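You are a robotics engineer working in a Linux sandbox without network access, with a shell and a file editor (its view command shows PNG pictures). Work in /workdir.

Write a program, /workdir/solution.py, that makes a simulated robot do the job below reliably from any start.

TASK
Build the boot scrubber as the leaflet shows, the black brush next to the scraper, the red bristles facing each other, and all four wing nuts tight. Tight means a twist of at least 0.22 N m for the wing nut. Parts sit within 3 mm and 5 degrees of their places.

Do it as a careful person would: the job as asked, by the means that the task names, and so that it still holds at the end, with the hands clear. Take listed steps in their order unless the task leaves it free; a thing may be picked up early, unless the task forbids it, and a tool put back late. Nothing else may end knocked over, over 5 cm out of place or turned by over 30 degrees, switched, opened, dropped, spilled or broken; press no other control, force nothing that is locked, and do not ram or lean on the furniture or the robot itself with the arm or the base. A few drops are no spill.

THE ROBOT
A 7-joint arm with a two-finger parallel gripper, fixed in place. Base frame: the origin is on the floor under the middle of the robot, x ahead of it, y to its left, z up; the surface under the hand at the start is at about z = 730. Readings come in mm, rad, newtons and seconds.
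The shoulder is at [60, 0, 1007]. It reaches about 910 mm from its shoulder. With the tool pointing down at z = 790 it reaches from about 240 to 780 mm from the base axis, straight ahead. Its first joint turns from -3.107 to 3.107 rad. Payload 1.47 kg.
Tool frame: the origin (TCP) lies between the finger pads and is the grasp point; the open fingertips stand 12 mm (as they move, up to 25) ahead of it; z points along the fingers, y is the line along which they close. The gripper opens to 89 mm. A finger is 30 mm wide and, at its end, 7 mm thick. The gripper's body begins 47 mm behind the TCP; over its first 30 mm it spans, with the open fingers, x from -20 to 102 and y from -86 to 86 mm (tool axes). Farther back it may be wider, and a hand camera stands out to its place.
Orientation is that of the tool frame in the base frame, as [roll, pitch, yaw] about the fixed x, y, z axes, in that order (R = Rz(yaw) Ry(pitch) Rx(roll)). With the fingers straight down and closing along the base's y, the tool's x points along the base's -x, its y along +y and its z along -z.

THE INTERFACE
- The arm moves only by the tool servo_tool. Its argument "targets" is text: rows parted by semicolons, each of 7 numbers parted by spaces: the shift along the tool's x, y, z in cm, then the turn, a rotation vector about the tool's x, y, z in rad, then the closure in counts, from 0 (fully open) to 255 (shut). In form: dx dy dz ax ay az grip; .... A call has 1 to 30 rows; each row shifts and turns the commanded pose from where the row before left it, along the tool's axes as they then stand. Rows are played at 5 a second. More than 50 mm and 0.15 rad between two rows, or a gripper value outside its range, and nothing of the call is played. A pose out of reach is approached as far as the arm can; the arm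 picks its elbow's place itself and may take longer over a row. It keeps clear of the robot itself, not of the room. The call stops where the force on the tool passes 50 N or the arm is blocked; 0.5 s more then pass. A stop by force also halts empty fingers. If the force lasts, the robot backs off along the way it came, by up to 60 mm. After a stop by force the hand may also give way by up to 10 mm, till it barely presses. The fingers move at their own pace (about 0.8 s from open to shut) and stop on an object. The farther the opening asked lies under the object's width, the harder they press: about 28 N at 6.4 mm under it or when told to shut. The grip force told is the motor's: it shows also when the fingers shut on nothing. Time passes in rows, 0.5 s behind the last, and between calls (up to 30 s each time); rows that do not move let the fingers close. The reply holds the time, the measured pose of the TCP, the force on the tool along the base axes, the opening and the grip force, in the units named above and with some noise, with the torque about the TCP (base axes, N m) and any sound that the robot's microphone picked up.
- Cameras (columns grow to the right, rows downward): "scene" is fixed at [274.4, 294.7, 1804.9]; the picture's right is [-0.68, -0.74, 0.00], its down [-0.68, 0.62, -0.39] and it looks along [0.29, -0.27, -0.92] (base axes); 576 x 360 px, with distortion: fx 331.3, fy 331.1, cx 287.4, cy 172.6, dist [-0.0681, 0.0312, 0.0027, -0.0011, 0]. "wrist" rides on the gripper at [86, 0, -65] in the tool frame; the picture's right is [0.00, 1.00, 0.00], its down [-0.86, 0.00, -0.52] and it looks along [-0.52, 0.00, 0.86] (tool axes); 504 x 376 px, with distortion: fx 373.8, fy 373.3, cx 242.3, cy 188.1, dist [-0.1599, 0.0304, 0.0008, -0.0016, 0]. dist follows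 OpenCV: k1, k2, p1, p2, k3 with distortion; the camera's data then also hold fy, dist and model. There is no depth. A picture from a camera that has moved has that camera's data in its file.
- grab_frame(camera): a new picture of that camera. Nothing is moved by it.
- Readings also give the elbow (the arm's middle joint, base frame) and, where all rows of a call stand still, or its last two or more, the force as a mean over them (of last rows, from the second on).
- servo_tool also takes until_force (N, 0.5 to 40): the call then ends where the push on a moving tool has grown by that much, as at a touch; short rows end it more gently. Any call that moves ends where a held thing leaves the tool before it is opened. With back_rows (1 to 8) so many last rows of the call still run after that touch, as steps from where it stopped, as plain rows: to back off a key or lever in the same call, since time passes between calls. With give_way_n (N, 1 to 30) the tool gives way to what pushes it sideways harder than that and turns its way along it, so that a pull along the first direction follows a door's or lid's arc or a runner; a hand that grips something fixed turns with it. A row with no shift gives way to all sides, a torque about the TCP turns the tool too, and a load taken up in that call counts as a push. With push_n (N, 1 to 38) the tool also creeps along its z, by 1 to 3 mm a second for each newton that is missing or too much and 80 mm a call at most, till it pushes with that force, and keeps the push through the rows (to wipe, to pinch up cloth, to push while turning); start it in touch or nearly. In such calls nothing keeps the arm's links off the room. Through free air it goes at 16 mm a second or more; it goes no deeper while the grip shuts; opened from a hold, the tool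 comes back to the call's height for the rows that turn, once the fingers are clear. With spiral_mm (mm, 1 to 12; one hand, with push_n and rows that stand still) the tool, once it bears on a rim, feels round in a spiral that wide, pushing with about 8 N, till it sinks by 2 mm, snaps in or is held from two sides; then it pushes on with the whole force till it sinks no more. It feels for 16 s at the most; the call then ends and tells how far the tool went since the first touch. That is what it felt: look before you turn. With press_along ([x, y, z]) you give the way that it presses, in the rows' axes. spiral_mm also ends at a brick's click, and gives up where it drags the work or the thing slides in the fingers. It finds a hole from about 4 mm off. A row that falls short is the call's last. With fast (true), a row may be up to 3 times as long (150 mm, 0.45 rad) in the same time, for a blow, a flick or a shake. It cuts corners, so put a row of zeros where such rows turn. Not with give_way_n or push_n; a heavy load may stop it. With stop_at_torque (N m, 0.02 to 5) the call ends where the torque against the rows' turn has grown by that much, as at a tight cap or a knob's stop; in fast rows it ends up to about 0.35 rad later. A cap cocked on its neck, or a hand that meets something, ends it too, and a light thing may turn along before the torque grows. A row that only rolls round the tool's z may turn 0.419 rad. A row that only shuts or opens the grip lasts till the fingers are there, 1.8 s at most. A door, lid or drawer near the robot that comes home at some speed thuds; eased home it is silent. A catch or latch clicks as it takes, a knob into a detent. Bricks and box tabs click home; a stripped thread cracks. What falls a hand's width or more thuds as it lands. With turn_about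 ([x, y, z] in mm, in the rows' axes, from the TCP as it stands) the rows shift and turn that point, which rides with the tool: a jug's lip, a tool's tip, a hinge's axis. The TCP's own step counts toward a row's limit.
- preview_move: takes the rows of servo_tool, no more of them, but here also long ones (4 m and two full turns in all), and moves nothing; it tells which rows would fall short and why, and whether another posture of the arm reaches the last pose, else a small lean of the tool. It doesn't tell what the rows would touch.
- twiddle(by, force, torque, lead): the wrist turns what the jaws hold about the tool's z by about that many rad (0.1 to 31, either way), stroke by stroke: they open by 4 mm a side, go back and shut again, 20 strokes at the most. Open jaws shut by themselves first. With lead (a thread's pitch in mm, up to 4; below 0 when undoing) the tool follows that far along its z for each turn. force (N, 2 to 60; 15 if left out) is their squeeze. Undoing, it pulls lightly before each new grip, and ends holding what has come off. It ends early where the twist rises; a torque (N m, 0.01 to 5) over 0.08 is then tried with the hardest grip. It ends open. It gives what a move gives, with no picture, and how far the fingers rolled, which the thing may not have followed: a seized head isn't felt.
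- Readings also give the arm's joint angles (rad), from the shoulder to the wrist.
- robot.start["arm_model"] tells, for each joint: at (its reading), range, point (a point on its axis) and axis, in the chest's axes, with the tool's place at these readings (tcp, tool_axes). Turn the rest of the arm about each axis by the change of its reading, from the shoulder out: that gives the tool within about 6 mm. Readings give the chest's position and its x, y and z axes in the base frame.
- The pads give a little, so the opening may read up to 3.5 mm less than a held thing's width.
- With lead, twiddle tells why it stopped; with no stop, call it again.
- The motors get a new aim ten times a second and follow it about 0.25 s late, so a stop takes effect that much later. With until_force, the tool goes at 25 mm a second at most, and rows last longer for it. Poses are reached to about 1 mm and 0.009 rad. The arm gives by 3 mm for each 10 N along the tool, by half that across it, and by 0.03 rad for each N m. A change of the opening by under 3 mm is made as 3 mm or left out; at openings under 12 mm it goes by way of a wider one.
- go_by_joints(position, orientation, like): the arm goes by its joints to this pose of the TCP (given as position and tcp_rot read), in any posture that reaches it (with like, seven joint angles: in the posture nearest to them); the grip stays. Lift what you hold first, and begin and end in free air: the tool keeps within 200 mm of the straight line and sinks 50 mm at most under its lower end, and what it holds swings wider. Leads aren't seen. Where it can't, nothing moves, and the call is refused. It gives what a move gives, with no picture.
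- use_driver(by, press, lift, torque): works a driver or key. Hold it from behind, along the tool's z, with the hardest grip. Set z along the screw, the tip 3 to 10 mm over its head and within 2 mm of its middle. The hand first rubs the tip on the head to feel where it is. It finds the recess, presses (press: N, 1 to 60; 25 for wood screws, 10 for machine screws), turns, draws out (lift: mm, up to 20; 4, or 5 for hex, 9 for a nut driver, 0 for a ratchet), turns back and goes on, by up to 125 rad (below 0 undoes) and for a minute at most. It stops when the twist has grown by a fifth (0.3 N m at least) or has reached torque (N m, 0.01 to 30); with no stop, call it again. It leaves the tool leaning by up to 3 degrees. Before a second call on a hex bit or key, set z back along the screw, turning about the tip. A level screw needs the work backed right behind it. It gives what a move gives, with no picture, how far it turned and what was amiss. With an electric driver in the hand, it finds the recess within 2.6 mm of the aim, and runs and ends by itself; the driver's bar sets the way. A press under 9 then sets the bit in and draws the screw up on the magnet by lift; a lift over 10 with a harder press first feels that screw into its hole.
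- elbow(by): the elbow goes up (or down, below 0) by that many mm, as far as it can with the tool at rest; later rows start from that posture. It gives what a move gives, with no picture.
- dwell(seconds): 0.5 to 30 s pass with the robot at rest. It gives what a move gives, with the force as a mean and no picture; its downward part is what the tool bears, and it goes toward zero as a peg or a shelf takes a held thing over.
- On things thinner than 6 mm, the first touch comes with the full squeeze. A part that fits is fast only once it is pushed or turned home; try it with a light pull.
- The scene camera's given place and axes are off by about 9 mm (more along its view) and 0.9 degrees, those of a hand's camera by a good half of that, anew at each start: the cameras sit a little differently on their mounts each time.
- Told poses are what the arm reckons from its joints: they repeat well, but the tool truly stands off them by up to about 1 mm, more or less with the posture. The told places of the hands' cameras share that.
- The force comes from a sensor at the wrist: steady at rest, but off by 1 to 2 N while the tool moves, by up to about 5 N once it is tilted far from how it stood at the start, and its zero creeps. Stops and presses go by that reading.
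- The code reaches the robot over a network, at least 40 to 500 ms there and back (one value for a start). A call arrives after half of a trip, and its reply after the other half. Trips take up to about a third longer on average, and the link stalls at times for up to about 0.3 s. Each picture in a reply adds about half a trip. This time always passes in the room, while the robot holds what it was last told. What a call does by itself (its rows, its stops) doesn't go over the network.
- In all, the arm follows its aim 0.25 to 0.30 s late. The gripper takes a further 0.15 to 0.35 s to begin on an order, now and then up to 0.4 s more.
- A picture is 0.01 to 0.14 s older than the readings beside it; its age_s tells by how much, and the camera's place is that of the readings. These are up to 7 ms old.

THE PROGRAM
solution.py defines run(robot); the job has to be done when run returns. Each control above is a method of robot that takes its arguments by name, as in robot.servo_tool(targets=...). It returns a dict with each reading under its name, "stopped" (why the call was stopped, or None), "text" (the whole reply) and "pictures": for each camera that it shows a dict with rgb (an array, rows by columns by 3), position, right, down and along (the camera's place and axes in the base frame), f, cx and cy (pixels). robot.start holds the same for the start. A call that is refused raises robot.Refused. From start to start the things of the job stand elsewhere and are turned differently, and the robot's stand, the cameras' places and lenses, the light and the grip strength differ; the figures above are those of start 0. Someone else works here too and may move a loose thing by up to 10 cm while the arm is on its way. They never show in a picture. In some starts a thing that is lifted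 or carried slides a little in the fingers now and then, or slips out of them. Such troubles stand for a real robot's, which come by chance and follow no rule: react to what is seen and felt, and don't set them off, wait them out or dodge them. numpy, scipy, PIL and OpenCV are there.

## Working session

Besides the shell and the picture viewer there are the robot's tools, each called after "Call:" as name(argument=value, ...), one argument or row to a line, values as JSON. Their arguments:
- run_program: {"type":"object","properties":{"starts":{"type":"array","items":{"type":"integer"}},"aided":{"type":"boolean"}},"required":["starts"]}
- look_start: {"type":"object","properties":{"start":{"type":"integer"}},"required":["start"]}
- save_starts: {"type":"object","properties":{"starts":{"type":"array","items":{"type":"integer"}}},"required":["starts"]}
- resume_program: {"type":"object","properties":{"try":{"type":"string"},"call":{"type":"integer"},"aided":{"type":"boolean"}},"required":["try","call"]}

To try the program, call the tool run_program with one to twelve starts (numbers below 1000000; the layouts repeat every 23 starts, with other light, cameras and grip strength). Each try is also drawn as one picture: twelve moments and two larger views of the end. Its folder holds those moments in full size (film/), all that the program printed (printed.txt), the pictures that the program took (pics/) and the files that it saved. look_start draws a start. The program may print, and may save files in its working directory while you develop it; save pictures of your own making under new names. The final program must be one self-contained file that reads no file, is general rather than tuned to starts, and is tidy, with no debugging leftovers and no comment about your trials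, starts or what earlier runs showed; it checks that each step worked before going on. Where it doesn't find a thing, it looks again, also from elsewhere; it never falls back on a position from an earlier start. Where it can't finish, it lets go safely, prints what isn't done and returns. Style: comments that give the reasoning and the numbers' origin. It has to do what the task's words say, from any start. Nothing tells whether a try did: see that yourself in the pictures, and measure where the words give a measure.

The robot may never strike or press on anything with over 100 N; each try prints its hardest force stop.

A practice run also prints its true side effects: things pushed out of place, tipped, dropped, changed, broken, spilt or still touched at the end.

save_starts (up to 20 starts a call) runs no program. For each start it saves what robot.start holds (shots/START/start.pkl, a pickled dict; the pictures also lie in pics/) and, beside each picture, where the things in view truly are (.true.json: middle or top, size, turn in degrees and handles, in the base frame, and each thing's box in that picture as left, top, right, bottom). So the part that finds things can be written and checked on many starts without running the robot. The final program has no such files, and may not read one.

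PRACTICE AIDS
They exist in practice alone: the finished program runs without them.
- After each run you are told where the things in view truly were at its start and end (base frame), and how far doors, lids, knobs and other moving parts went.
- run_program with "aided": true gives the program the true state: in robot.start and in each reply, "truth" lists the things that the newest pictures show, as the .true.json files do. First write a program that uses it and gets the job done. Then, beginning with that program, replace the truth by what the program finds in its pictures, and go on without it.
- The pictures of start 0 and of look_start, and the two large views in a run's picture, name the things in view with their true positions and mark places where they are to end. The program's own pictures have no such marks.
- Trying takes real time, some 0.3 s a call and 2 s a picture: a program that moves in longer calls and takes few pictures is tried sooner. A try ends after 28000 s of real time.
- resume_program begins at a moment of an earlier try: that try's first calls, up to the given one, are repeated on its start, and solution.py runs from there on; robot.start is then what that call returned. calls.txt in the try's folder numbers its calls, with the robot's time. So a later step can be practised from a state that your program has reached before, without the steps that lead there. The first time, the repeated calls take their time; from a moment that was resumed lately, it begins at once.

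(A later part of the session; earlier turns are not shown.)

```bash
cd /workdir/dev; cat p6*.py
```

```text
# ----------------------------------------------------------------------------------------
# Choosing grasps. The hand always comes and goes from above, so a map of heights tells
# whether there is room for it.
# ----------------------------------------------------------------------------------------
RELEASE = 9.0    # mm by which the fingers open to let go
SPARE = 4.0    # mm of reach that a plan leaves for later corrections
WRIST_RADIUS = 55.0
FINGER_POINTS = [np.vstack([PADS[s].points[::2], BLADES[s].points[::2], KNUCKLES[s].points, skin(LINKS[s], 5), skin(ELBOWS[s], 5)])
                 for s in (0, 1)]
BODY_POINTS = np.vstack([skin(solid, 11) for solid in GRIPPER_BODY])
PAD_FACE = np.array([(x, 0, z) for x in np.linspace(-15, 15, 31) for z in np.linspace(-40, 0, 41)])


def finger_points(tool, opening):
    return np.vstack([carry(frame, points) for frame, points in zip(finger_frames(tool, opening), FINGER_POINTS)])


class Relief:
    CORNER, SHAPE = np.array([150.0, -850.0]), (950, 1700)    # one cell a millimetre

    def __init__(self, bodies, floor):
        self.heights, self.widened = np.full(self.SHAPE, floor, np.float32), {}
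        for solid, T in bodies:
            corners = carry(T, solid.corners)[:, :2] - self.CORNER
            low, high = (np.clip(c, 0, self.SHAPE).astype(int) for c in (corners.min(0), corners.max(0) + 2))
            cells = np.stack(np.meshgrid(np.arange(low[0], high[0]), np.arange(low[1], high[1]), indexing="ij"), -1)
            planes = solid.planes @ inverse(T)
            slope = np.where(abs(planes[:, 2]) < 1e-6, 1e-6, planes[:, 2])
            z = -((cells + self.CORNER) @ planes[:, :2].T + planes[:, 3]) / slope
            top, bottom = z[..., slope > 0].min(-1), z[..., slope < 0].max(-1)
            patch = self.heights[low[0]:high[0], low[1]:high[1]]
            np.maximum(patch, np.where(top > bottom, top, floor), out=patch)

    def under(self, points, margin):
        """The greatest height within `margin` mm of each point."""
        if margin not in self.widened:
            shape = cv2.MORPH_ELLIPSE if margin < 10 else cv2.MORPH_RECT
            self.widened[margin] = cv2.dilate(self.heights, cv2.getStructuringElement(shape, (2 * margin + 1,) * 2))
        i, j = np.clip(points[..., :2] - self.CORNER + 0.5, 0, np.array(self.SHAPE) - 1).astype(int).T
        return self.widened[margin][i, j].T

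    def room(self, points, margin):
        return (points[:, 2] - self.under(points, margin)).min()

    def hand_room(self, tool, opening):
        """How far the hand could sink before its fingers touch, or its body comes within 5 mm of anything."""
        return min(self.room(finger_points(tool, opening), 2), self.room(carry(tool, BODY_POINTS), 6) - 5)


# A way to hold a part: the tool's pose, the part's width there, and the opening to arrive with. With a
# `grounded` one the fingertips feel for the ground to get enough of the part. A `rough` one may shift the
# part as it closes, and is only good for laying it elsewhere.
Grasp = namedtuple("Grasp", "tool width opening cost grounded rough", defaults=(False, False))
# A grasp, and where the part is taken with it: its place in the scrubber, or a spot to be put down at.
Plan = namedtuple("Plan", "grasp goal final")
# A part that can't be gripped where it is gets pushed along the ground: the tool's first pose, its way from
# there, and the pose in which that should leave the part.
Shove = namedtuple("Shove", "tool way result")


def pinch(frame, yaw, tilt, width, low, high, roll=0, back=0):
    """The tool's pose that closes along the frame's y, with the pads centred on its heights from low to high."""
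    hand = turn(X, roll) @ pointing(yaw, tilt)
    faces = np.vstack([carry(hand, PAD_FACE + s * (width / 2 + 8) * Y) for s in (-1, 1)])
    bottom = faces[:, 2].min()
    x = faces[faces[:, 2] - bottom <= high - low, 0].mean()
    y = np.tan(np.radians(roll)) * (bottom + (high - low) / 2)
    return frame @ shift(-x, y, low - bottom) @ hand @ shift(back, 0, -fingertip(width))


def lean_of(part):
    """Degrees from standing as it is built in; a tube may stand on either end."""
    lean = degrees_between(part.T[:3, 2], Z)
    return min(lean, 180 - lean) if part.kind is TUBE else lean


def stood_up(part):
    """The pose of a part after it has righted itself."""
    axis = part.T[:3, 2]
    return pose(part.middle, rotation_of(swing(axis, Z * np.sign(axis[2]))) @ part.T[:3, :3]) @ pose(-part.kind.middle)


def level_frame(point, across):
    return pose(point) @ turn(Z, np.degrees(np.arctan2(-across[0], across[1])))


def grasps_of_long_part(part, ground):
    # Middle and width across, the heights for the fingertips, the highest that the pads can press on, and
    # the farthest grip from the middle.
    y, width, lows, high, farthest = {
        BROWN: (0, 40, (6, 11.5), 20, 54), BLACK: (0, 40, (6, 11.5), 20, 54), SCRAPER: (0, 4, (25, 32), 44, 18),
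        SIDE: (13.5, 57, (12, 18), 31, 72), STRIP: (0, 28, (-3,), 3, 55)}[part.kind]
    grounded = part.kind is STRIP and part.T[2, 3] - ground < 5
    offsets = range(-farthest, farthest + 1, 11 if part.kind is STRIP else 18)
    for offset, yaw, tilt in itertools.product(offsets, (0, 180), range(-30, 31, 5)):
        frame, cost = part.T @ shift(offset, y), abs(tilt) + 0.4 * abs(offset) + 0.8 * max(0, abs(offset) - 36)
        for room, extra in ((18, 0), (10, 15)):
            if abs(tilt) <= (5 if part.kind is STRIP else 30):
                for low in lows:
                    yield Grasp(pinch(frame, yaw, tilt, width, 0 if grounded else low, high), width, width + room,
                                cost + extra + 5 * (low - lows[0]), grounded)
            if part.kind is STRIP and abs(tilt) <= 5 and not grounded:
                # Beside a built-in side brush there is only room for a hand that leans away from it.
                for roll in (-11, -8, -5, 5, 8, 11):
                    low = -3 - 0.45 * abs(roll) - 0.2 * abs(tilt)
                    yield Grasp(pinch(frame, yaw, tilt, width, low, 3 - low, roll), width, width + room,
                                cost + extra + 4 * abs(roll) + 2 * abs(tilt))
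        if part.kind in (BROWN, BLACK) and lean_of(part) < 5 and tilt % 10 == 0 and abs(offset) <= 36:
            # Beyond the reach of an upright hand, it leans sideways and takes the brush by its edges.
            for roll in (-32, -26, -20, -14, -8, 8, 14, 20, 26, 32):
                yield Grasp(pinch(frame, yaw, tilt, 44, 2.5, 30, roll), 44, 70, 100 + cost + 2 * abs(roll), rough=True)


def grasps_of_tube(part, ground):
    if lean_of(part) < 45:
        frame = part.T if part.T[2, 2] > 0 else part.T @ TUBE.twins[1]
        for yaw, tilt, room in itertools.product(range(0, 360, 15), (0, 10, 20), (18, 10)):
            yield Grasp(pinch(frame @ turn(Z, yaw - heading(frame)), 0, tilt, 20, 20, 36), 20, 20 + room, tilt + 18 - room)
    else:
        axis = part.T[:3, 2]
        for way, tilt, room in itertools.product((-1, 1), (-25, -20, -15, 0, 20), (18, 10)):
            # The end towards the camera will be its top, and is held so that the fingers stay off the ground then.
            frame = level_frame(part.middle + 5 * way * axis, np.cross(Z, way * axis))
            yield Grasp(pinch(frame, 0, tilt, 20, -8, 2), 20, 20 + room, abs(tilt + 22) + 18 - room)
    yield from rough_grasps(part, ground)


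def grasps_of_nut(part, ground):
    if lean_of(part) < 25:
        # Flat on both wings, just above the boss.
        for yaw, tilt in itertools.product((0, 180), (0, 3, -3, 6, -6, 9, -9)):
            yield Grasp(pinch(part.T, yaw, tilt, 3, 11.5, 20), 3, 18, 2 * abs(tilt))
    tips = carry(part.T, WING_TIPS)
    span = tips[1] - tips[0]
    if abs(span[2]) < 22 and lean_of(part) > 25:
        # From wing tip to wing tip. One of them lies on the ground, so the pads' whole edge has to.
        width, depth = np.hypot(*span[:2]) + 1, tips[:, 2].min() - tips[:, 2].mean() - 5
        for yaw, skew, back, room in itertools.product((0, 180), (0, -10, 10), (9, 0, -9), (12, 7)):
            frame = level_frame(tips.mean(0), span) @ turn(Z, skew)
            yield Grasp(pinch(frame, yaw, 0, width, depth, 5, back=back), width, width + room,
                        30 + 2 * abs(skew) + 12 - room + (9 - back) / 2, grounded=True)
    yield from rough_grasps(part, ground)


def rough_grasps(part, ground):
    """Any level pinch that gets a small part out of a tight place."""
    points = carry(part.T, part.kind.filling + part.kind.middle)
    flattest = part.T[:3, 2] if abs(part.T[2, 2]) < 0.7 else part.T[:3, 0]
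    bottom, top = max(points[:, 2].min(), ground) + 1.5, points[:, 2].max()
    for yaw, skew in itertools.product((0, 90, 180, 270), (0, -15, 15, -30, 30)):
        frame = level_frame(part.middle * (1, 1, 0), flattest) @ turn(Z, yaw + skew)
        x, y, z = carry(inverse(frame), points).T
        for back, low in itertools.product((0, -8, 8, -13, 13), np.arange(bottom, top - 5, 3.5)[:5]):
            beside, pressed = y[(abs(x - back) < 17) & (z > low - 2)], y[(abs(x - back) < 13) & (z > low + 2.5)]
            if len(pressed) > 0.2 * len(points) and np.ptp(pressed) > np.ptp(beside) - 3:
                width, middle = np.ptp(pressed) + 1, (pressed.min() + pressed.max()) / 2
                tool = frame @ shift(back, middle, low + fingertip(width)) @ pointing(0)
                yield Grasp(tool, width, width + 12, 100 + abs(skew) + abs(back) + 3 * (low - bottom), rough=True)


class Planner:
    # How far a part may be let go above its seat: the rest of its way is guided.
    DROP = {BROWN: 5.5, BLACK: 5.5, SCRAPER: 3, TUBE: 16, SIDE: 6, STRIP: 9, NUT: 2}

    def __init__(self, scene, kinematics, part, tool, failed=()):
        """`tool` is where the hand is now, and `failed` are its poses in the grasps that came to nothing."""
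        self.scene, self.kinematics, self.part, self.tool, self.failed = scene, kinematics, part, tool, failed
        self.floor = scene.board[2, 3] + TABLE_TOP
        self.bodies = (scene.standing(but=part) + [(solid, scene.base) for solid in BASE_FLATS]
                       + [(solid, scene.board) for solid in BOARD_FLATS])
        self.others, self.everything = Relief(self.bodies, self.floor), Relief(self.bodies + part.bodies, self.floor)

    def reachable(self, tool, spare=SPARE):
        joints = self.kinematics.solve(tool, spare=spare)
        return joints is not None and self.others.room(self.kinematics.forward(joints)[1][5:], 45) > WRIST_RADIUS

    def grasps(self, rough):
        """The ways in which the hand can get at the part, cheapest first."""
        part, found = self.part, []
        source = {TUBE: grasps_of_tube, NUT: grasps_of_nut}.get(part.kind, grasps_of_long_part)
        for grasp in source(part, self.scene.ground(part.middle)):
            if grasp.rough and not rough and part.kind.small:
                break
            if grasp.rough != rough or self.kinematics.stretch(grasp.tool) > STRETCH - SPARE:
                continue
            room = min(self.everything.hand_room(grasp.tool, grasp.opening), self.others.hand_room(grasp.tool, grasp.width))
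            if grasp.grounded and -6.5 < room < 1:
                grasp = grasp._replace(tool=shift(z=-room) @ grasp.tool)
                if not self.gets_enough(grasp):
                    continue
            elif room < 1:
                continue
            else:
                grasp = grasp._replace(grounded=False)
            narrow = self.everything.room(finger_points(grasp.tool, grasp.opening), 5) < -2
            failures = sum(np.linalg.norm(step_between(T, grasp.tool) / (8, 8, 8, 0.15, 0.15, 0.15)) < 1 for T in self.failed)
            if failures < 2:
                found.append(grasp._replace(cost=grasp.cost + 25 * narrow + 20 * failures))
        found.sort(key=lambda grasp: grasp.cost + self.detour(grasp.tool))
        return list(itertools.islice((grasp for grasp in found if self.reachable(grasp.tool)), 40))

    def detour(self, tool):
        """Keeps the choice from flitting between grasps that are about as good as each other."""
        angle = np.degrees(np.linalg.norm(step_between(self.tool, tool)[3:]))
        return min(angle, 12) + angle / 30

    def gets_enough(self, grasp):
        """Whether the pads of a grounded grasp reach down to the edges that they are to press on."""
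        edges = WING_TIPS if self.part.kind is NUT else [(0, y, 0.8) for y in (-14, 14)]
        return carry(inverse(grasp.tool) @ self.part.T, edges)[:, 2].max() < fingertip(grasp.width) + 0.7

    def drop(self, tool, width):
        """How far above its seat a part has to be let go for the hand to have room."""
        return max(0, -min(self.others.hand_room(tool, width), self.others.hand_room(tool, width + RELEASE)))

    def can_build_in(self, held, width, goal, spare=SPARE):
        tool = goal @ inverse(held)
        if degrees_between(tool[:3, 2], -Z) > 35 or self.kinematics.stretch(tool) > STRETCH - spare:
            return False
        hover = shift(z=self.scene.base[2, 3] + ENTRY[self.part.kind] + 15 - goal[2, 3]) @ tool
        return (self.drop(tool, width) <= self.DROP[self.part.kind] + (SPARE - spare) / 2
                and self.reachable(tool, spare) and self.reachable(hover, spare))

    def ways_in(self, held, width, seats):
        """The poses at its seats which the part can be given when it is held so, handiest first."""
        kind = self.part.kind
        spins = [turn(Z, angle) for angle in range(0, 360, 15)] if kind.small else [AS_IS]
        goals = [seat @ spin @ twin for seat in seats for spin in spins for twin in kind.twins[:1 if kind is NUT else 2]]
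        goals.sort(key=lambda goal: self.awkwardness(goal @ inverse(held)) + np.linalg.norm(goal[:3, 3] - self.part.middle) / 4)
        return (goal for goal in goals if self.can_build_in(held, width, goal))

    def awkwardness(self, tool):
        """Degrees by which the camera is turned from pointing away from the robot."""
        return degrees_between(tool[:3, 0] * (1, 1, 0), (tool[:3, 3] - self.kinematics.shoulder) * (1, 1, 0))

    def free_spots(self):
        """A few level places with room all round, near the robot and within the board's width."""
        spots = carry(self.scene.board, [(x, y, 0) for x in range(-300, -120, 15) for y in range(-300, 301, 20)])
        spots[:, 2] = self.scene.ground(spots)
        reach = 40 if self.part.kind.small else int(self.part.kind.radius) + 12
        level = self.others.under(spots, reach) < spots[:, 2] + 1
        level &= np.all([self.scene.ground(spots + 0.8 * reach * way) == spots[:, 2] for way in COMPASS], 0)
        for kind in filter(self.scene.missing, self.scene.last_seen):    # what is lost from sight may still lie there
            level &= np.linalg.norm(spots - self.scene.last_seen[kind], axis=1) > reach + kind.radius
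        handy = self.part.middle * (0, 0.7, 0) + 480 * X
        return sorted(spots[level], key=lambda spot: np.linalg.norm((spot - handy)[:2]))[:30:6]

    def ways_down(self, held, width, spots, leans):
        """Poses on the spots in which the held part can be put down, leaning by one of the given angles."""
        kind, current = self.part.kind, self.part.T
        up = -Z if kind is TUBE and (held[0, 2] < 0 if lean_of(self.part) > 45 else current[2, 2] < 0) else Z
        righting = swing(current[:3, :3] @ up, Z)
        if lean_of(self.part) > 150:    # on its head: over about the line of closing, so that the camera rises
            righting = np.linalg.norm(righting) * (current @ inverse(held))[:3, 1]
        for lean, spot in itertools.product(leans, spots):
            rotation = pose(rotation=rotation_of(righting - unit(righting) * np.radians(lean)) @ current[:3, :3])
            goals = []
            for yaw in range(0, 360, 20):
                goal = turn(Z, yaw) @ rotation
                corners = carry(goal, kind.corners)
                goals.append(pose(spot - (*carry(goal, kind.middle)[:2], corners[:, 2].min())) @ goal)
            # A side brush only goes in one way round, so it is laid crosswise, to be taken from either end.
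            for goal in sorted(goals, key=lambda goal: abs(self.awkwardness(goal @ inverse(held)) - 90 * (kind is SIDE))):
                tool = goal @ inverse(held)
                if self.drop(tool, width) < 1.5 and self.reachable(tool) and self.reachable(shift(z=120) @ tool):
                    yield goal

    def leans(self, rough):
        """The leans to put the part down at: the first ones leave it standing, the last only lay it elsewhere."""
        lean = lean_of(self.part)
        if not self.part.kind.small or lean < 25:
            return [(0,), (lean,)]
        if lean > 150:
            return [(lean - 60, lean - 45, lean - 30)]
        # A nut stands up by itself from 45 degrees, a tube from 29.
        return [(lean,)] if rough else [(15, 20, 25) if self.part.kind is NUT else (0, 5), (lean,)]

    def slid(self, contact, way):
        """The part's pose after a point of it has been pushed along a way, or None if that way is not free."""
        part, kind, ground = self.part, self.part.kind, self.scene.ground
        inner = np.vstack([solid.points for solid in kind.solids])
        inner -= 3 * np.sign(inner - kind.middle)
        floors = ground(carry(part.T, [kind.middle] if kind.small else kind.corners))
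        T, contact = part.T, carry(inverse(part.T), contact)
        for _ in range(10):    # the friction under it acts at about half its radius; the fingers don't slide on it
            middle = carry(T, kind.middle)
            lever = np.cross(Z, carry(T, contact) - middle) / (kind.radius / 2)
            drift = np.linalg.solve(np.eye(3) + np.outer(lever, lever), way / 10)
            T = pose(middle + drift, rotation_of(Z * (lever @ drift) / (kind.radius / 2))) @ pose(-middle) @ T
            if self.others.under(carry(T, inner), 0).max() > floors.max() + 1:
                return None
        if ground(carry(T, kind.corners)).min() < floors.min():    # it would fall off the board
            return None
        return T if kind.small else self.scene.settled(kind, T, np.zeros(2))

    def pushing(self, contact, way):
        """The tool's pose behind a point of the part, from which the tips of the shut fingers can push it along a way."""
        ahead, heights = unit(way), carry(self.part.T, self.part.kind.corners)[:, 2]
        # The fingertips lead: fingers that leaned over the part would tip it up.
        for tilt, (half, sense) in itertools.product(range(0, 46, 5), ((0, 1), (180, -1))):
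            hand = pointing(np.degrees(np.arctan2(ahead[1], ahead[0])) + half, sense * tilt)
            tips = carry(hand, [(x, 0, fingertip(0)) for x in (-15, 15)])
            hand = pose(contact * (1, 1, 0) - tips[np.argmax(tips @ ahead)] * (1, 1, 0) - tips[:, 2].min() * Z) @ hand
            for height in np.arange(heights.min() + 2, heights.max() - np.ptp(tips[:, 2]) - 4, 3):
                tools = (pose(height * Z - ahead * back) @ hand for back in range(0, 45, 3))
                tool = next((T for T in tools if self.everything.hand_room(T, 0) > 1), None)
                if tool is not None:
                    path = [pose(ahead * s) @ tool for s in np.linspace(-4, np.linalg.norm(way) + 5, 10)]
                    if all(self.others.hand_room(T, 0) > 1 for T in path) and self.reachable(path[0]) and self.reachable(path[-1]):
                        return path[0]
        return None

    def shove(self):
        """The shortest shove that leaves the part where the hand can get at it. Pushed near an end, a long part swivels."""
        part, kind = self.part, self.part.kind
        start, everything = part.T, self.everything
        if kind.small:
            pushes = [(part.middle, turn(Z, yaw)[:3, 0]) for yaw in range(0, 360, 45)]
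        else:
            (_, low, _), (end, high, _) = kind.corners.min(0), kind.corners.max(0)
            pushes = [(carry(start, (x, y, kind.middle[2])), turn(Z, heading(start) + yaw)[:3, 0])
                      for x in (end - 16, 16 - end, 0) for y, yaw in ((low, 90), (high, -90))]
        for distance, (contact, ahead) in itertools.product((30, 45, 60, 80), pushes):
            result = self.slid(contact, distance * ahead)
            if result is None:
                continue
            part.T = result
            self.everything = Relief(self.bodies + part.bodies, self.floor)
            handy = any(grasp.cost < 45 for grasp in self.grasps(rough=False))
            part.T, self.everything = start, everything
            tool = self.pushing(contact, distance * ahead) if handy else None
            if tool is not None:
                return Shove(tool, (distance + 9) * ahead, result)
        return None

    def plan(self, seats):
        """Straight into a seat if that can be done, else by way of a free spot, else a shove; None if nothing helps."""
        grasps = self.grasps(rough=False)
        for grasp in grasps if lean_of(self.part) < 25 else []:
            for goal in self.ways_in(inverse(grasp.tool) @ self.part.T, grasp.width, seats):
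                return Plan(grasp, goal, True)
        spots = self.free_spots()
        for rough in (False, True):
            grasps = self.grasps(rough) if rough else grasps
            for leans, grasp in itertools.product(self.leans(rough), grasps[:8]):
                for goal in self.ways_down(inverse(grasp.tool) @ self.part.T, grasp.width, spots, leans):
                    return Plan(grasp, goal, False)
        return None if self.part.kind is SCRAPER else self.shove()
```

```bash
cd /workdir/dev; cat p7*.py
```

```text
# ----------------------------------------------------------------------------------------
# The job
# ----------------------------------------------------------------------------------------
PITCH = 1.25    # M8
TIGHT = 0.36    # N m: well over the 0.22 asked for, whatever the sensor's noise of about 0.02
# A nut is turned like a key: the fingers stand 13 mm apart round its wings, clear of the 8 mm stud, so the
# wings have 0.35 rad of play each way. Opened to 47 mm the fingers pass round the wings' 39.
KEY_SLOT, KEY_PLAY, KEY_FREE = 13.0, 0.35, 47.0
# The fingertips' height over a nut's foot: for turning it, and for pinching its wings above the stud's end.
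KEY_HEIGHT, PINCH_HEIGHT = 12.5, STUD_TOP - NUT_SEAT + 1.6
# The leaflet's steps: the kind of part, and its seats in the base's frame.
STEPS = [
    (BROWN, [shift(x) @ turn(Z, 90) for x in POCKETS_X[:0:-1]]),
    (BLACK, [shift(POCKETS_X[0]) @ turn(Z, 90)]),
    (SCRAPER, [shift(SLOT_X) @ turn(Z, 90)]),
    (TUBE, [shift(x, y) for x, y in STUDS]),
    (SIDE, [shift(12, y, BRUSH_SEAT) @ turn(Z, 180 if y > 0 else 0) for y in STUDS_Y]),
    (STRIP, [shift(12, y, STRIP_SEAT) for y in STUDS_Y]),
    (NUT, [shift(x, y, THREAD_START) for x, y in STUDS]),
]
# The height of each long part in its middle, where it is pressed home.
TOPS = {BROWN: 38.0, BLACK: 38.0, SCRAPER: 44.0, SIDE: 34.0, STRIP: 3.0}
# A hole takes its stud from about 1 mm off, and the arm is true to about as much; so these aims are tried in turn.
AIMS = [(0, 0), (-1.2, 0), (1.2, 0), (0, -1.2), (0, 1.2), (-1.2, -1.2), (1.2, 1.2), (-1.2, 1.2), (1.2, -1.2), (-2.4, 0), (2.4, 0)]
HAND_CORNERS = np.vstack([solid.corners for solid in GRIPPER_BODY] + [box((-15, 15), (-52, 52), (0, 24)).corners])


class Hand:
    """Moving about over the kit, and looking at it."""

    def __init__(self, robot):
        self.arm = Arm(robot)
        self.kinematics = self.arm.kinematics
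        # Over the tallest thing, a nut on its stud (101 mm), with 12 mm to spare.
        self.safe_height = ROUGH_PLATE_HEIGHT + 113
        # What is in the fingers, its pose in the tool frame, its width there, and the pose it was taken from.
        self.part = self.held = self.width = self.origin = None

    def lowest(self, tool):
        points = HAND_CORNERS if self.part is None else np.vstack([HAND_CORNERS, carry(self.held, self.part.kind.corners)])
        return carry(tool, points)[:, 2].min()

    def raised(self, tool, height):
        """The pose from which all of the hand and its load is above `height`, drawn in as far as the reach needs."""
        tool = shift(z=max(0, height - self.lowest(tool))) @ tool
        inward = pose(2 * unit((self.kinematics.shoulder - tool[:3, 3]) * (1, 1, 0)))
        while self.kinematics.stretch(tool) > STRETCH - 9 and tool[0, 3] > 300:
            tool = inward @ tool
        return tool

    def rise(self, height=None):
        goal = self.raised(self.arm.target, height or self.safe_height)
        if goal[2, 3] > self.arm.target[2, 3] + 1:
            self.arm.move(goal)

    def way_is_clear(self, first, last):
        for joints in np.linspace(first, last, 16):
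            tool, points, _ = self.kinematics.forward(joints)
            if min(self.lowest(tool), points[5:, 2].min() - WRIST_RADIUS) < self.safe_height - 6:
                return False
        return True

    def cross_to(self, goal):
        """Up, and over everything to above the goal."""
        arm, solve = self.arm, self.kinematics.solve
        posture = solve(goal)
        for extra in (0, 20, 45, 80, 130) if posture is not None else ():
            start, end = (self.raised(T, self.safe_height + extra) for T in (arm.target, goal))
            first, last = solve(start, arm.joints), solve(end, posture)
            first = arm.joints if first is None else first
            if last is None or not self.way_is_clear(first, last):
                continue
            self.rise(self.safe_height + extra)
            if abs(last - first).max() < 0.3 and not arm.adrift:
                return arm.move(end)
            # A long swing that is refused may still be made in parts.
            if arm.swing_to(end, last) or all(arm.swing_to(self.kinematics.forward(joints)[0], joints)
                                              for joints in np.linspace(first, last, 4)[1:]):
                return
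            arm.adrift = False
        raise Trouble("no clear way was found")

    def bearing(self, point):
        return np.degrees(np.arctan2(point[1], point[0] - self.kinematics.shoulder[0]))

    def look_at(self, point, distance, turned=0, tilts=(25, 31, 15, 40, 5)):
        """A picture with the point in its middle; `turned` is the camera's bearing, from pointing away from the robot."""
        for more, aside, tilt in itertools.product((0, 30, 60), (turned, turned / 2, 0, 35, -35), tilts):
            tool = pointing(self.bearing(point) + aside, tilt)
            tool = placed(tool, point - carry(tool @ self.arm.mount, (distance + more) * Z))
            if self.lowest(tool) > self.safe_height - 4 and self.kinematics.solve(tool) is not None:
                self.cross_to(tool)
                return self.arm.picture()
        return None

    def look_round(self, point, distance, bearings, opening=FULLY_OPEN, **options):
        self.arm.set_opening(opening)
        views = [view for view in (self.look_at(point, distance, turned, **options) for turned in bearings) if view]
        if not views:
            raise Trouble("the camera cannot be brought there")
        return views


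class Job(Hand):
    def __init__(self, robot):
        super().__init__(robot)
        LOG['arm'] = self.arm  #DEV
        self.scene, self.base_in_doubt = None, False
        self.intended, self.failed = [], []    # the tool's pose in the grasp that is under way, and in those that went wrong

    # -- Finding the base and the parts --

    def find_base(self):
        arm = self.arm
        for x, y in ((640, 0), (640, 220), (640, -220), (480, 0), (480, 250), (480, -250)):
            views = self.look_round(np.array([x, y, ROUGH_PLATE_HEIGHT]), 370, (0,), tilts=(31, 20, 40))
            arm.balance = colour_balance(views[0])
            views[0].set_balance(arm.balance)
            for base in plates_in(views[0])[:2]:
                # From several sides and with several openings, so that camera and base can be told apart.
                for turned, opening in ((100, 40), (-100, FULLY_OPEN), (-30, 15)):
                    views += self.look_round(base[:3, 3], 290, (turned,), opening, tilts=(10, 20, 31))
                arm.mount, base = calibrate(views, base)
                value, _ = contrast([PLATE_OUTLINE], base, views, [finger_bodies(v.tool, v.opening) for v in views])
                log('base', base[:3, 3], heading(base), value, 'mount', six(step_between(STATED_MOUNT, arm.mount)))  #DEV
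                if value > 0.65:
                    self.scene, self.safe_height = Scene(base), base[2, 3] + 113
                    pickle.dump((arm.mount, arm.balance, base), open('calibration.pkl', 'wb'))  #DEV
                    return views
        raise Trouble("the base was not found")

    def check_base(self):
        """After a bump, see whether the base is still where it was."""
        if self.base_in_doubt:
            self.scene.follow_base(self.look_round(self.scene.base[:3, 3], 330, (0, 80, -80)))
            log('   base checked', self.scene.base_rating[0], six(self.scene.base_rating[1]))  #DEV
            self.base_in_doubt = False

    def take_in(self, views, least=CONVINCING):
        self.scene.forget_what_has_gone(views)
        known = list(self.scene.parts)  #DEV
        self.scene.search(views, least)
        for p in self.scene.parts:  #DEV
            if p not in known: log('   found', desc(p), p.value, true_of(p, views[-1]))  #DEV
        note(views[-1], self.scene.parts)  #DEV

    def look_over(self, x, y, distance=340, turned=0):
        """A picture of a place given in the board's frame."""
        self.arm.set_opening(FULLY_OPEN)
        return self.look_at(carry(self.scene.board, (x, y, BOARD_TOP)), distance, turned, tilts=(31, 40, 20, 10, 0))

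    def survey(self, earlier):
        views = [self.look_over(x, y) for x, y in ((50, 280), (-170, 280), (-170, -280), (50, -280))]
        self.take_in(earlier + [view for view in views if view])

    def search_for(self, kind):
        """Look round where it was last seen, then all over the table, and again from other sides."""
        grid = [(x, y) for y in (-280, 0, 280, 430, -430) for x in (50, -150, -300)]
        last = self.scene.last_seen.get(kind)
        if last is not None:
            last = carry(inverse(self.scene.board), last)[:2]
            grid = [last] + sorted(grid, key=lambda spot: np.linalg.norm(spot - last))
        earlier = []
        for turned, least in ((0, CONVINCING), (70, 0.6), (-70, STILL_THERE)):
            for x, y in grid:
                view = self.look_over(x, y, 300, turned)
                if view:
                    earlier = earlier[-1:] + [view]
                    self.take_in(earlier, least)
                if self.scene.loose(kind):
                    return
        raise GiveUp(f"no loose {kind.name} was found")

    # -- Taking a part --

    def close_in(self, part, seats):
        """Bring the open fingers over a part, look at it from there, and return the plan that still holds."""
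        arm, scene, views = self.arm, self.scene, []
        if part.kind.small or part.tries > 1:
            views = self.look_round(part.middle, 245, ((0,), (60, -60), (-100, 0), (100, 0))[(part.tries - 1) % 4])
        elif part.kind in (BROWN, BLACK):    # from straight above only one ragged end shows, so first look broadside
            views = self.look_round(part.middle, 245, ((heading(part.T) - self.bearing(part.middle)) % 180 - 90,))
        for _ in range(5):
            if views:
                if not scene.confirm(part, views[-2:]):
                    log('   not confirmed', views[-1].n, desc(part), part.value, true_of(part, views[-1])); note(views[-1], [part])  #DEV
                    scene.forget(part)
                    self.take_in(views[-1:])
                    raise Trouble("it is not where it was")
                log('   seen', views[-1].n, desc(part), part.value, true_of(part, views[-1]))  #DEV
                self.take_in(views[-1:])
            planner = Planner(scene, self.kinematics, part, arm.target, self.failed)
            plan = planner.plan(seats)
            if plan is None:
                raise Trouble("the hand cannot get at it")
            if isinstance(plan, Shove):
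                if len(views) > 1:
                    return planner, plan
                views += self.look_round(part.middle, 245, (60,))
                continue
            grasp = plan.grasp
            self.intended = [grasp.tool]
            above = self.raised(grasp.tool, carry(part.T, part.kind.corners)[:, 2].max() + 15)
            arm.set_opening(grasp.opening)
            off = step_between(arm.target, above)
            if views and np.linalg.norm(off[:3]) < 15 and np.linalg.norm(off[3:]) < 0.4:
                if np.linalg.norm(off * (1, 1, 0, 30, 30, 30)) > 3:
                    arm.move(above)
                log('   plan', 'final' if plan.final else 'stage', attitude(grasp.tool), 'w', grasp.width, grasp.opening, 'cost', grasp.cost, 'grounded' * grasp.grounded, 'rough' * grasp.rough, '->', plan.goal[:3, 3], attitude(plan.goal @ inverse(part.T) @ grasp.tool))  #DEV
                return planner, plan
            self.cross_to(above)
            arm.move(above)
            views.append(arm.picture())
        raise Trouble("its pose would not settle")

    def descend(self, tool, opening):
        arm = self.arm
        if abs(arm.opening - opening) > 3:
            arm.grip(opening)
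        if arm.feel(tool, 6, 5) and arm.tool[2, 3] > tool[2, 3] + 3:
            raise Trouble("the fingers met something")

    def push(self, part, shove):
        arm = self.arm
        log('   shove', attitude(shove.tool), shove.tool[:3, 3], shove.way)  #DEV
        arm.set_opening(0)
        self.cross_to(shove.tool)
        arm.move(self.raised(shove.tool, carry(part.T, part.kind.corners)[:, 2].max() + 15))
        self.descend(shove.tool, 0)
        arm.feel(pose(shove.way) @ shove.tool, 7, 2.5)
        log('     pushed', (arm.tool - shove.tool)[:3, 3], arm.force, arm.stopped)  #DEV
        part.T = shove.result
        arm.move(pose(-8 * unit(shove.way)) @ arm.target)
        self.rise()

    def take(self, part, grasp):
        arm = self.arm
        self.descend(shift(z=5 if grasp.grounded else 0) @ grasp.tool, grasp.opening)
        if grasp.grounded:
            arm.feel(shift(z=-5) @ grasp.tool, 3)
        arm.grip(0)
        log('   grip', arm.opening, 'off', six(step_between(grasp.tool, arm.tool))[:3], 'f', arm.force)  #DEV
        if arm.opening < 1.5 or abs(arm.opening - grasp.width) > (20 if grasp.rough else 2 if grasp.width < 5 else 3.5):
            raise Trouble(f"the fingers closed to {arm.opening:.0f} mm")
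        # Closing centres the part between the pads; in the other two directions it stays where it was.
        held = inverse(grasp.tool) @ part.T
        held[:3, 3] -= step_between(grasp.tool, arm.tool)[:3] * (1, 0, 1)
        if not part.kind.small:    # pads that lean on a long part roll it about half way square to themselves
            middle = pose(carry(held, part.kind.middle))
            held = middle @ pose(rotation=rotation_of(swing(held[:3, 1], Y * np.sign(held[1, 1])) / 2)) @ inverse(middle) @ held
        self.part, self.held, self.width, self.origin = part, held, arm.opening, part.T

    def has_turned(self):
        """Whether the held part has gone into the fingers another way, so that they have closed further."""
        return self.arm.opening < self.width - min(4, self.width / 2)

    def measure_in_hand(self):
        """Follow a slide of the held part; False if the picture leaves its pose in doubt."""
        if self.arm.opening < 1.5:
            raise Trouble("it has slipped out")
        if self.has_turned():
            return False
        view = self.arm.picture()
        held = pose_in_hand(self.part.kind, self.held, view)
        log_hand(self, view, held)  #DEV
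        if held is not None:
            self.held = held
        return held is not None

    def let_go(self):
        self.part.T = self.arm.tool @ self.held
        self.arm.grip(self.arm.opening + RELEASE)
        self.part = None

    # -- Putting it down, or building it in --

    def put_down(self, goal):
        arm, part = self.arm, self.part
        self.cross_to(goal @ inverse(self.held))
        leeway = 22 if self.measure_in_hand() else 22 + part.kind.radius / 2    # it may hang lower than it did
        tool = goal @ inverse(self.held)
        arm.move(self.raised(shift(z=leeway) @ tool, 0))
        if not arm.feel(shift(z=4) @ tool, 4, 4):
            arm.feel(shift(z=-8) @ tool, 3)
        log('   put down dz', arm.tool[2, 3] - tool[2, 3], arm.stopped is not None)  #DEV
        self.let_go()
        self.rise()
        if part.kind.small and lean_of(part) < 35:
            part.T = (self.scene.resting_poses(part.kind, stood_up(part)) + [part.T])[0]

    def enter(self, seated, way):
        """Lower the part from over its seat till it is guided. `seated` is the tool's pose at the end, `way` mm under that."""
        arm, kind = self.arm, self.part.kind
        mouth = shift(z=way) @ seated

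        def is_in():    # told by the reading: far out, the arm gives by a millimetre a newton before a touch ends a move
            return arm.tool[2, 3] < mouth[2, 3] - 3.5

        if arm.feel(shift(z=3) @ mouth, 5, 5):
            log('   too high', arm.tool[2, 3] - mouth[2, 3], 'f', arm.force)  #DEV
            return False
        arm.feel(shift(z=-6.5) @ mouth, 3)
        if is_in():
            return True
        log('   touch at', arm.tool[2, 3] - mouth[2, 3], 'f', arm.force, 't', arm.torque * 100)  #DEV
        if kind in (SIDE, STRIP):    # pressed on one stud, these would pivot in the fingers
            return False
        # A graze on the edge gives way to a firmer push; a true miss is felt out in a spiral.
        arm.feel(shift(z=-9) @ mouth, 7)
        log('   firmer', arm.tool[2, 3] - mouth[2, 3], 'f', arm.force, 'stopped' * bool(arm.stopped))  #DEV
        if is_in():
            return True
        self.base_in_doubt = True
        arm.rows([STILL] * 2, push_n=8, spiral_mm=4, press_along=(arm.tool[:3, :3].T @ -Z).round(4).tolist())
        log('   spiral to', (arm.tool - seated)[:3, 3], 'way', way, arm.stopped)  #DEV
        # Far off its aim, a small part has only slid down beside the stud.
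        return bool(arm.stopped) and is_in() and np.linalg.norm((arm.tool - seated)[:2, 3]) < (4.5 if kind.small else 8)

    def build_in(self, planner, goal):
        """Lower the held part into a seat, and return its pose there."""
        arm, kind = self.arm, self.part.kind
        way = self.scene.base[2, 3] + ENTRY[kind] - carry(goal, kind.corners)[:, 2].min()
        for count, (dx, dy) in enumerate(AIMS if kind in (SIDE, STRIP) else AIMS[:5]):
            self.cross_to(shift(z=way) @ goal @ inverse(self.held))
            in_doubt = not self.measure_in_hand() and (count > 3 or self.has_turned())
            if in_doubt or not planner.can_build_in(self.held, self.width, goal, spare=0):
                break
            seated = shift(dx, dy) @ goal @ inverse(self.held)
            arm.move(shift(z=way + 15) @ seated)
            if self.enter(seated, way):
                drop = planner.drop(seated, self.width)
                if arm.tool[2, 3] > seated[2, 3] + drop + 2:
                    arm.feel(shift(z=seated[2, 3] + drop + 1 - arm.target[2, 3]) @ arm.target, 14, 4)
                log('   lowered', (arm.tool - seated)[:3, 3], 'drop', drop, 'f', arm.force, 'stopped' * bool(arm.stopped))  #DEV
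                return goal
        raise Trouble("it would not go in")

    def press_on(self, point):
        """Press with shut fingers on a point from above, and return by how much higher they got no farther."""
        arm = self.arm
        self.rise(point[2] + 14)
        tool = arm.target
        tip = np.r_[carry(tool, fingertip(0) * Z)[:2], finger_points(tool, 0)[:, 2].min()]
        tool = self.raised(pose(point - tip) @ tool, 0)
        arm.rows([0] + arm.steps_to(shift(z=12) @ tool, 30))
        arm.feel(shift(z=-12) @ tool, 10, 2.5)
        return arm.tool[2, 3] - tool[2, 3]

    def is_seated(self, part, goal):
        """Whether a part that was let go sits in its place: a long one is pressed home and felt, a tube is looked at."""
        kind = part.kind
        if kind is TUBE:
            self.rise()
            for turned in (0, 70, -70):
                view = self.look_at(carry(goal, kind.middle), 230, turned) if turned else self.arm.picture()
                blockers = view and self.scene.blockers(kind, goal, [view], part)
                T = view and fit(kind.features, goal, [view], blockers, FLAT / (8, 8, 1, 1, 1, 8), pose(goal[:3, 3]), (2, 0.6))
                log('   seated?', view and (view.n, contrast(kind.features, T, [view], blockers), (T - goal)[:3, 3]))  #DEV
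                if view and contrast(kind.features, T, [view], blockers)[0] > 0.4 and np.linalg.norm((T - goal)[:3, 3]) < 3:
                    return True
            return False
        # A part on two studs may hang askew; pressing on either end frees it.
        for along in (0, 40, -40, 0) if kind in (SIDE, STRIP) else (0,):
            excess = self.press_on(carry(goal, (along, 0, TOPS[kind])))
            log('   pressed', along, excess, 'f', self.arm.force)  #DEV
            if excess < -2:
                return False
            if along == 0 and excess < 2:
                return True
        return False

    # -- Turning the nuts --

    def key_pose(self, tool, nut, height):
        """The pose nearest to `tool` with the fingertips so high on a nut, as upright over it as the reach allows."""
        tips = nut.T[:3, 3] + height * Z
        away = unit((tips - self.kinematics.shoulder) * (1, 1, 0))
        for lean in np.radians(np.arange(0, 12, 0.5)):
            rotation = rotation_of(swing(tool[:3, 2], unit(away * np.tan(lean) - Z))) @ tool[:3, :3]
            key = pose(tips, rotation) @ shift(z=-fingertip(KEY_SLOT))
            if self.kinematics.stretch(key) < STRETCH - 2:
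                break
        return key

    def steps_to_key(self, nut, height):
        return self.arm.steps_to(self.key_pose(self.arm.target, nut, height), 5, eased=False)

    def tighten(self, nut, idle_force, idle_torque):
        """Pinch the wings and turn on in small steps. True once the twist, measured at rest, is enough."""
        arm = self.arm

        def twist():
            return (idle_torque - arm.torque) @ arm.tool[:3, 2]

        # Fingers that pinch the stud instead would feel its friction as a twist, so they are set higher then.
        for higher in (0, 1, 2):
            arm.rows([KEY_SLOT] * bool(higher) + self.steps_to_key(nut, PINCH_HEIGHT + higher) + [0, STILL])
            log('     pinch', higher, arm.joints[6], twist(), 'w', arm.opening, arm.squeeze)  #DEV
            if arm.opening < 6 or twist() >= TIGHT:
                break
        else:
            return False
        while twist() < TIGHT and arm.opening > 1.5 and arm.joints[6] < 2.85:
            arm.rows(rolling(0.12 if twist() < 0.22 else 0.06) + [STILL] * 2)
            log('     twist', arm.joints[6], twist(), 'w', arm.opening, arm.squeeze, 'f', arm.force)  #DEV
            if np.linalg.norm((arm.force - idle_force)[:2]) > 9:    # it has only one wing, and would drag the base
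                return False
        return twist() >= TIGHT and arm.opening > 1.5

    def turn_nut(self, nut, snug):
        """With the open fingers round a nut, turn it down in half turns till it is snug, and then tight."""
        arm, idle = self.arm, (self.arm.force, self.arm.torque)
        seat = self.scene.base[2, 3] + NUT_SEAT
        # The thread is 5.6 turns long. Each stroke ends at 1.6 rad of the last joint, which leaves 1.2 to tighten with.
        for _ in range(17):
            if snug:
                if nut.T[2, 3] < seat + 4:    # the count of turns is rough
                    nut.T[2, 3] = seat
                nut.tight = self.tighten(nut, *idle)
                if nut.tight or arm.opening < 1.5:
                    break
            back = rolling(-np.pi - KEY_PLAY) if arm.joints[6] > 1.0 else []
            arm.rows([KEY_FREE if back else KEY_SLOT] + self.steps_to_key(nut, KEY_HEIGHT) + back + [KEY_SLOT])
            start = arm.joints[6]
            snug = not arm.rows(rolling(1.6 - start), stop_at_torque=0.1)
            log('     stroke', start, arm.joints[6], 'z', nut.T[2, 3] - seat, 'f', arm.force, 'tz', arm.torque[2] * 100, 'w', arm.opening, 'stopped' * snug)  #DEV
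            nut.T[2, 3] = max(seat, nut.T[2, 3] - PITCH * max(0, arm.joints[6] - start - KEY_PLAY) / (2 * np.pi))
            if snug:
                arm.rows(rolling(-0.25))    # the fingers come square to the wings
        log('   tight' if nut.tight else '   NOT TIGHT', 'z', nut.T[2, 3] - seat)  #DEV
        nut.T = placed(turn(Z, heading(arm.tool)), nut.T[:3, 3])
        arm.grip(KEY_FREE)
        if not nut.tight:
            self.base_in_doubt = True
            raise Trouble("the nut did not get tight")

    def revisit(self, nut):
        """Look at a nut on its stud, and go on turning it from where it is."""
        arm, scene = self.arm, self.scene
        self.check_base()
        views = []
        for turned in (0, 80, -80):
            views += self.look_round(nut.middle, 215, (turned,))
            if scene.follow_nut(nut, views):
                break
        else:
            scene.forget(nut)
            raise Trouble("the nut is not on its stud")
        log('   nut seen', views[-1].n, desc(nut), nut.value, 'z', nut.T[2, 3] - scene.base[2, 3] - NUT_SEAT, true_of(nut, views[-1]))  #DEV
        snug = nut.T[2, 3] < scene.base[2, 3] + NUT_SEAT + 4
        if snug:
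            nut.T[2, 3] = scene.base[2, 3] + NUT_SEAT
        keys = [self.key_pose(pointing(heading(nut.T) + half), nut, PINCH_HEIGHT if snug else KEY_HEIGHT) for half in (0, 180)]
        key = min(keys, key=lambda T: abs((heading(T) - self.bearing(T[:3, 3]) + 150) % 360 - 180))
        arm.set_opening(KEY_FREE)
        self.cross_to(key)
        self.descend(key, KEY_FREE)
        self.turn_nut(nut, snug)

    # -- The steps in their order --

    def attempt(self, kind, seats):
        """One go at bringing a part nearer to being built in."""
        scene = self.scene
        if scene.slack_nuts():
            return self.revisit(scene.slack_nuts()[0])
        self.check_base()
        seats = self.empty(kind, seats)
        if not scene.loose(kind):
            self.search_for(kind)
        # What stands goes first, and what is near the robot before what lies behind it.
        part = min(scene.loose(kind), key=lambda p: (p.tries, lean_of(p) > 35, np.linalg.norm(p.middle[:2])))
        log('fetch', desc(part), 'call', LOG['call'])  #DEV
        part.tries += 1
        planner, plan = self.close_in(part, seats)
        if isinstance(plan, Shove):
            return self.push(part, plan)
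        self.take(part, plan.grasp)
        if not plan.final:
            self.put_down(plan.goal)
            part.tries = 0
            return
        goal = self.build_in(planner, plan.goal)
        self.let_go()
        if kind is not NUT and not self.is_seated(part, goal):
            self.base_in_doubt = True
            raise Trouble("it does not sit in its place")
        part.T, part.built_in = goal, True
        if kind is NUT:
            self.turn_nut(part, snug=False)

    def empty(self, kind, seats):
        filled = [part.middle for part in self.scene.parts if part.kind is kind and part.built_in]
        seats = [self.scene.base @ seat for seat in seats]
        return [seat for seat in seats if all(np.linalg.norm((carry(seat, kind.middle) - middle)[:2]) > 20 for middle in filled)]

    def lay_aside(self):
        """Put the held part down on a free spot, or else back. The scraper only stands where it came from."""
        part = self.part
        self.rise()
        part.T = self.arm.tool @ self.held
        planner = Planner(self.scene, self.kinematics, part, self.arm.target)
        spots = [] if part.kind is SCRAPER else planner.free_spots()
        goals = (goal for leans in planner.leans(False) for goal in planner.ways_down(self.held, self.width, spots, leans))
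        self.put_down(next(goals, self.origin))

    def recover(self):
        """Free the hand after a step has gone wrong."""
        arm = self.arm
        for _ in range(3):
            try:
                if self.part is not None:
                    arm.grip(0)
                    if arm.opening > 1.5:
                        return self.lay_aside()
                    self.part.T = arm.tool @ self.held
                    self.scene.forget(self.part)
                    self.part = None
                if arm.closure == 255:
                    arm.grip(arm.opening + RELEASE)
                return self.rise()
            except Trouble as trouble:
                log('TROUBLE in recover', trouble)  #DEV
                arm.rows(arm.steps_to(shift(z=15) @ arm.target, 10))
        if self.part is not None:
            arm.feel(shift(z=-200) @ arm.target, 4, 4)
            self.let_go()

    def persist(self, is_done, action, tries, failure):
        """Repeat an action, clearing up after each mishap, till its aim is reached."""
        for _ in range(tries):
            if is_done():
                return
            if self.scene: checkpoint(self)  #DEV
            self.intended = []
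            try:
                action()
            except Trouble as trouble:
                log('TROUBLE', trouble)  #DEV
                self.failed += self.intended
                self.recover()
        if not is_done():
            raise GiveUp(failure)

    def carry_out(self, kind, seats):
        self.persist(lambda: not self.empty(kind, seats) and not self.scene.slack_nuts(), lambda: self.attempt(kind, seats),
                     7 * len(seats) + 5, f"a {kind.name} could not be built in")

    def build(self):
        self.persist(lambda: self.scene, lambda: self.survey(self.find_base()), 3, "the base was not found")
        for kind, seats in STEPS:
            self.carry_out(kind, seats)
        # Each nut is tried once more: its neighbour may have drawn the strip down since.
        for part in self.scene.parts:
            part.tight = False
        self.carry_out(*STEPS[-1])


def run(robot):
    robot = Spy(robot)  #DEV
    job = Job(robot)
    restore(job)  #DEV
    try:
        job.build()
        print("The boot scrubber is built, and its four wing nuts are tight.")
    except Exception as reason:    # whatever went wrong, what is held has to be put down
        log(traceback.format_exc())  #DEV
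        built = [part.kind for part in job.scene.parts if part.built_in and (part.tight or part.kind is not NUT)] if job.scene else []
        left = [f"{kind.count - built.count(kind)} x {kind.name}" for kind, _ in STEPS if built.count(kind) < kind.count]
        print(f"Not finished: {reason}. Not built in: {', '.join(left) or 'nothing'}.")
    finally:  #DEV
        log('end', time.time() - LOG['t0'])  #DEV
    job.recover()
    job.arm.rows(job.arm.steps_to(job.raised(job.arm.target, job.safe_height + 60), 45))
```

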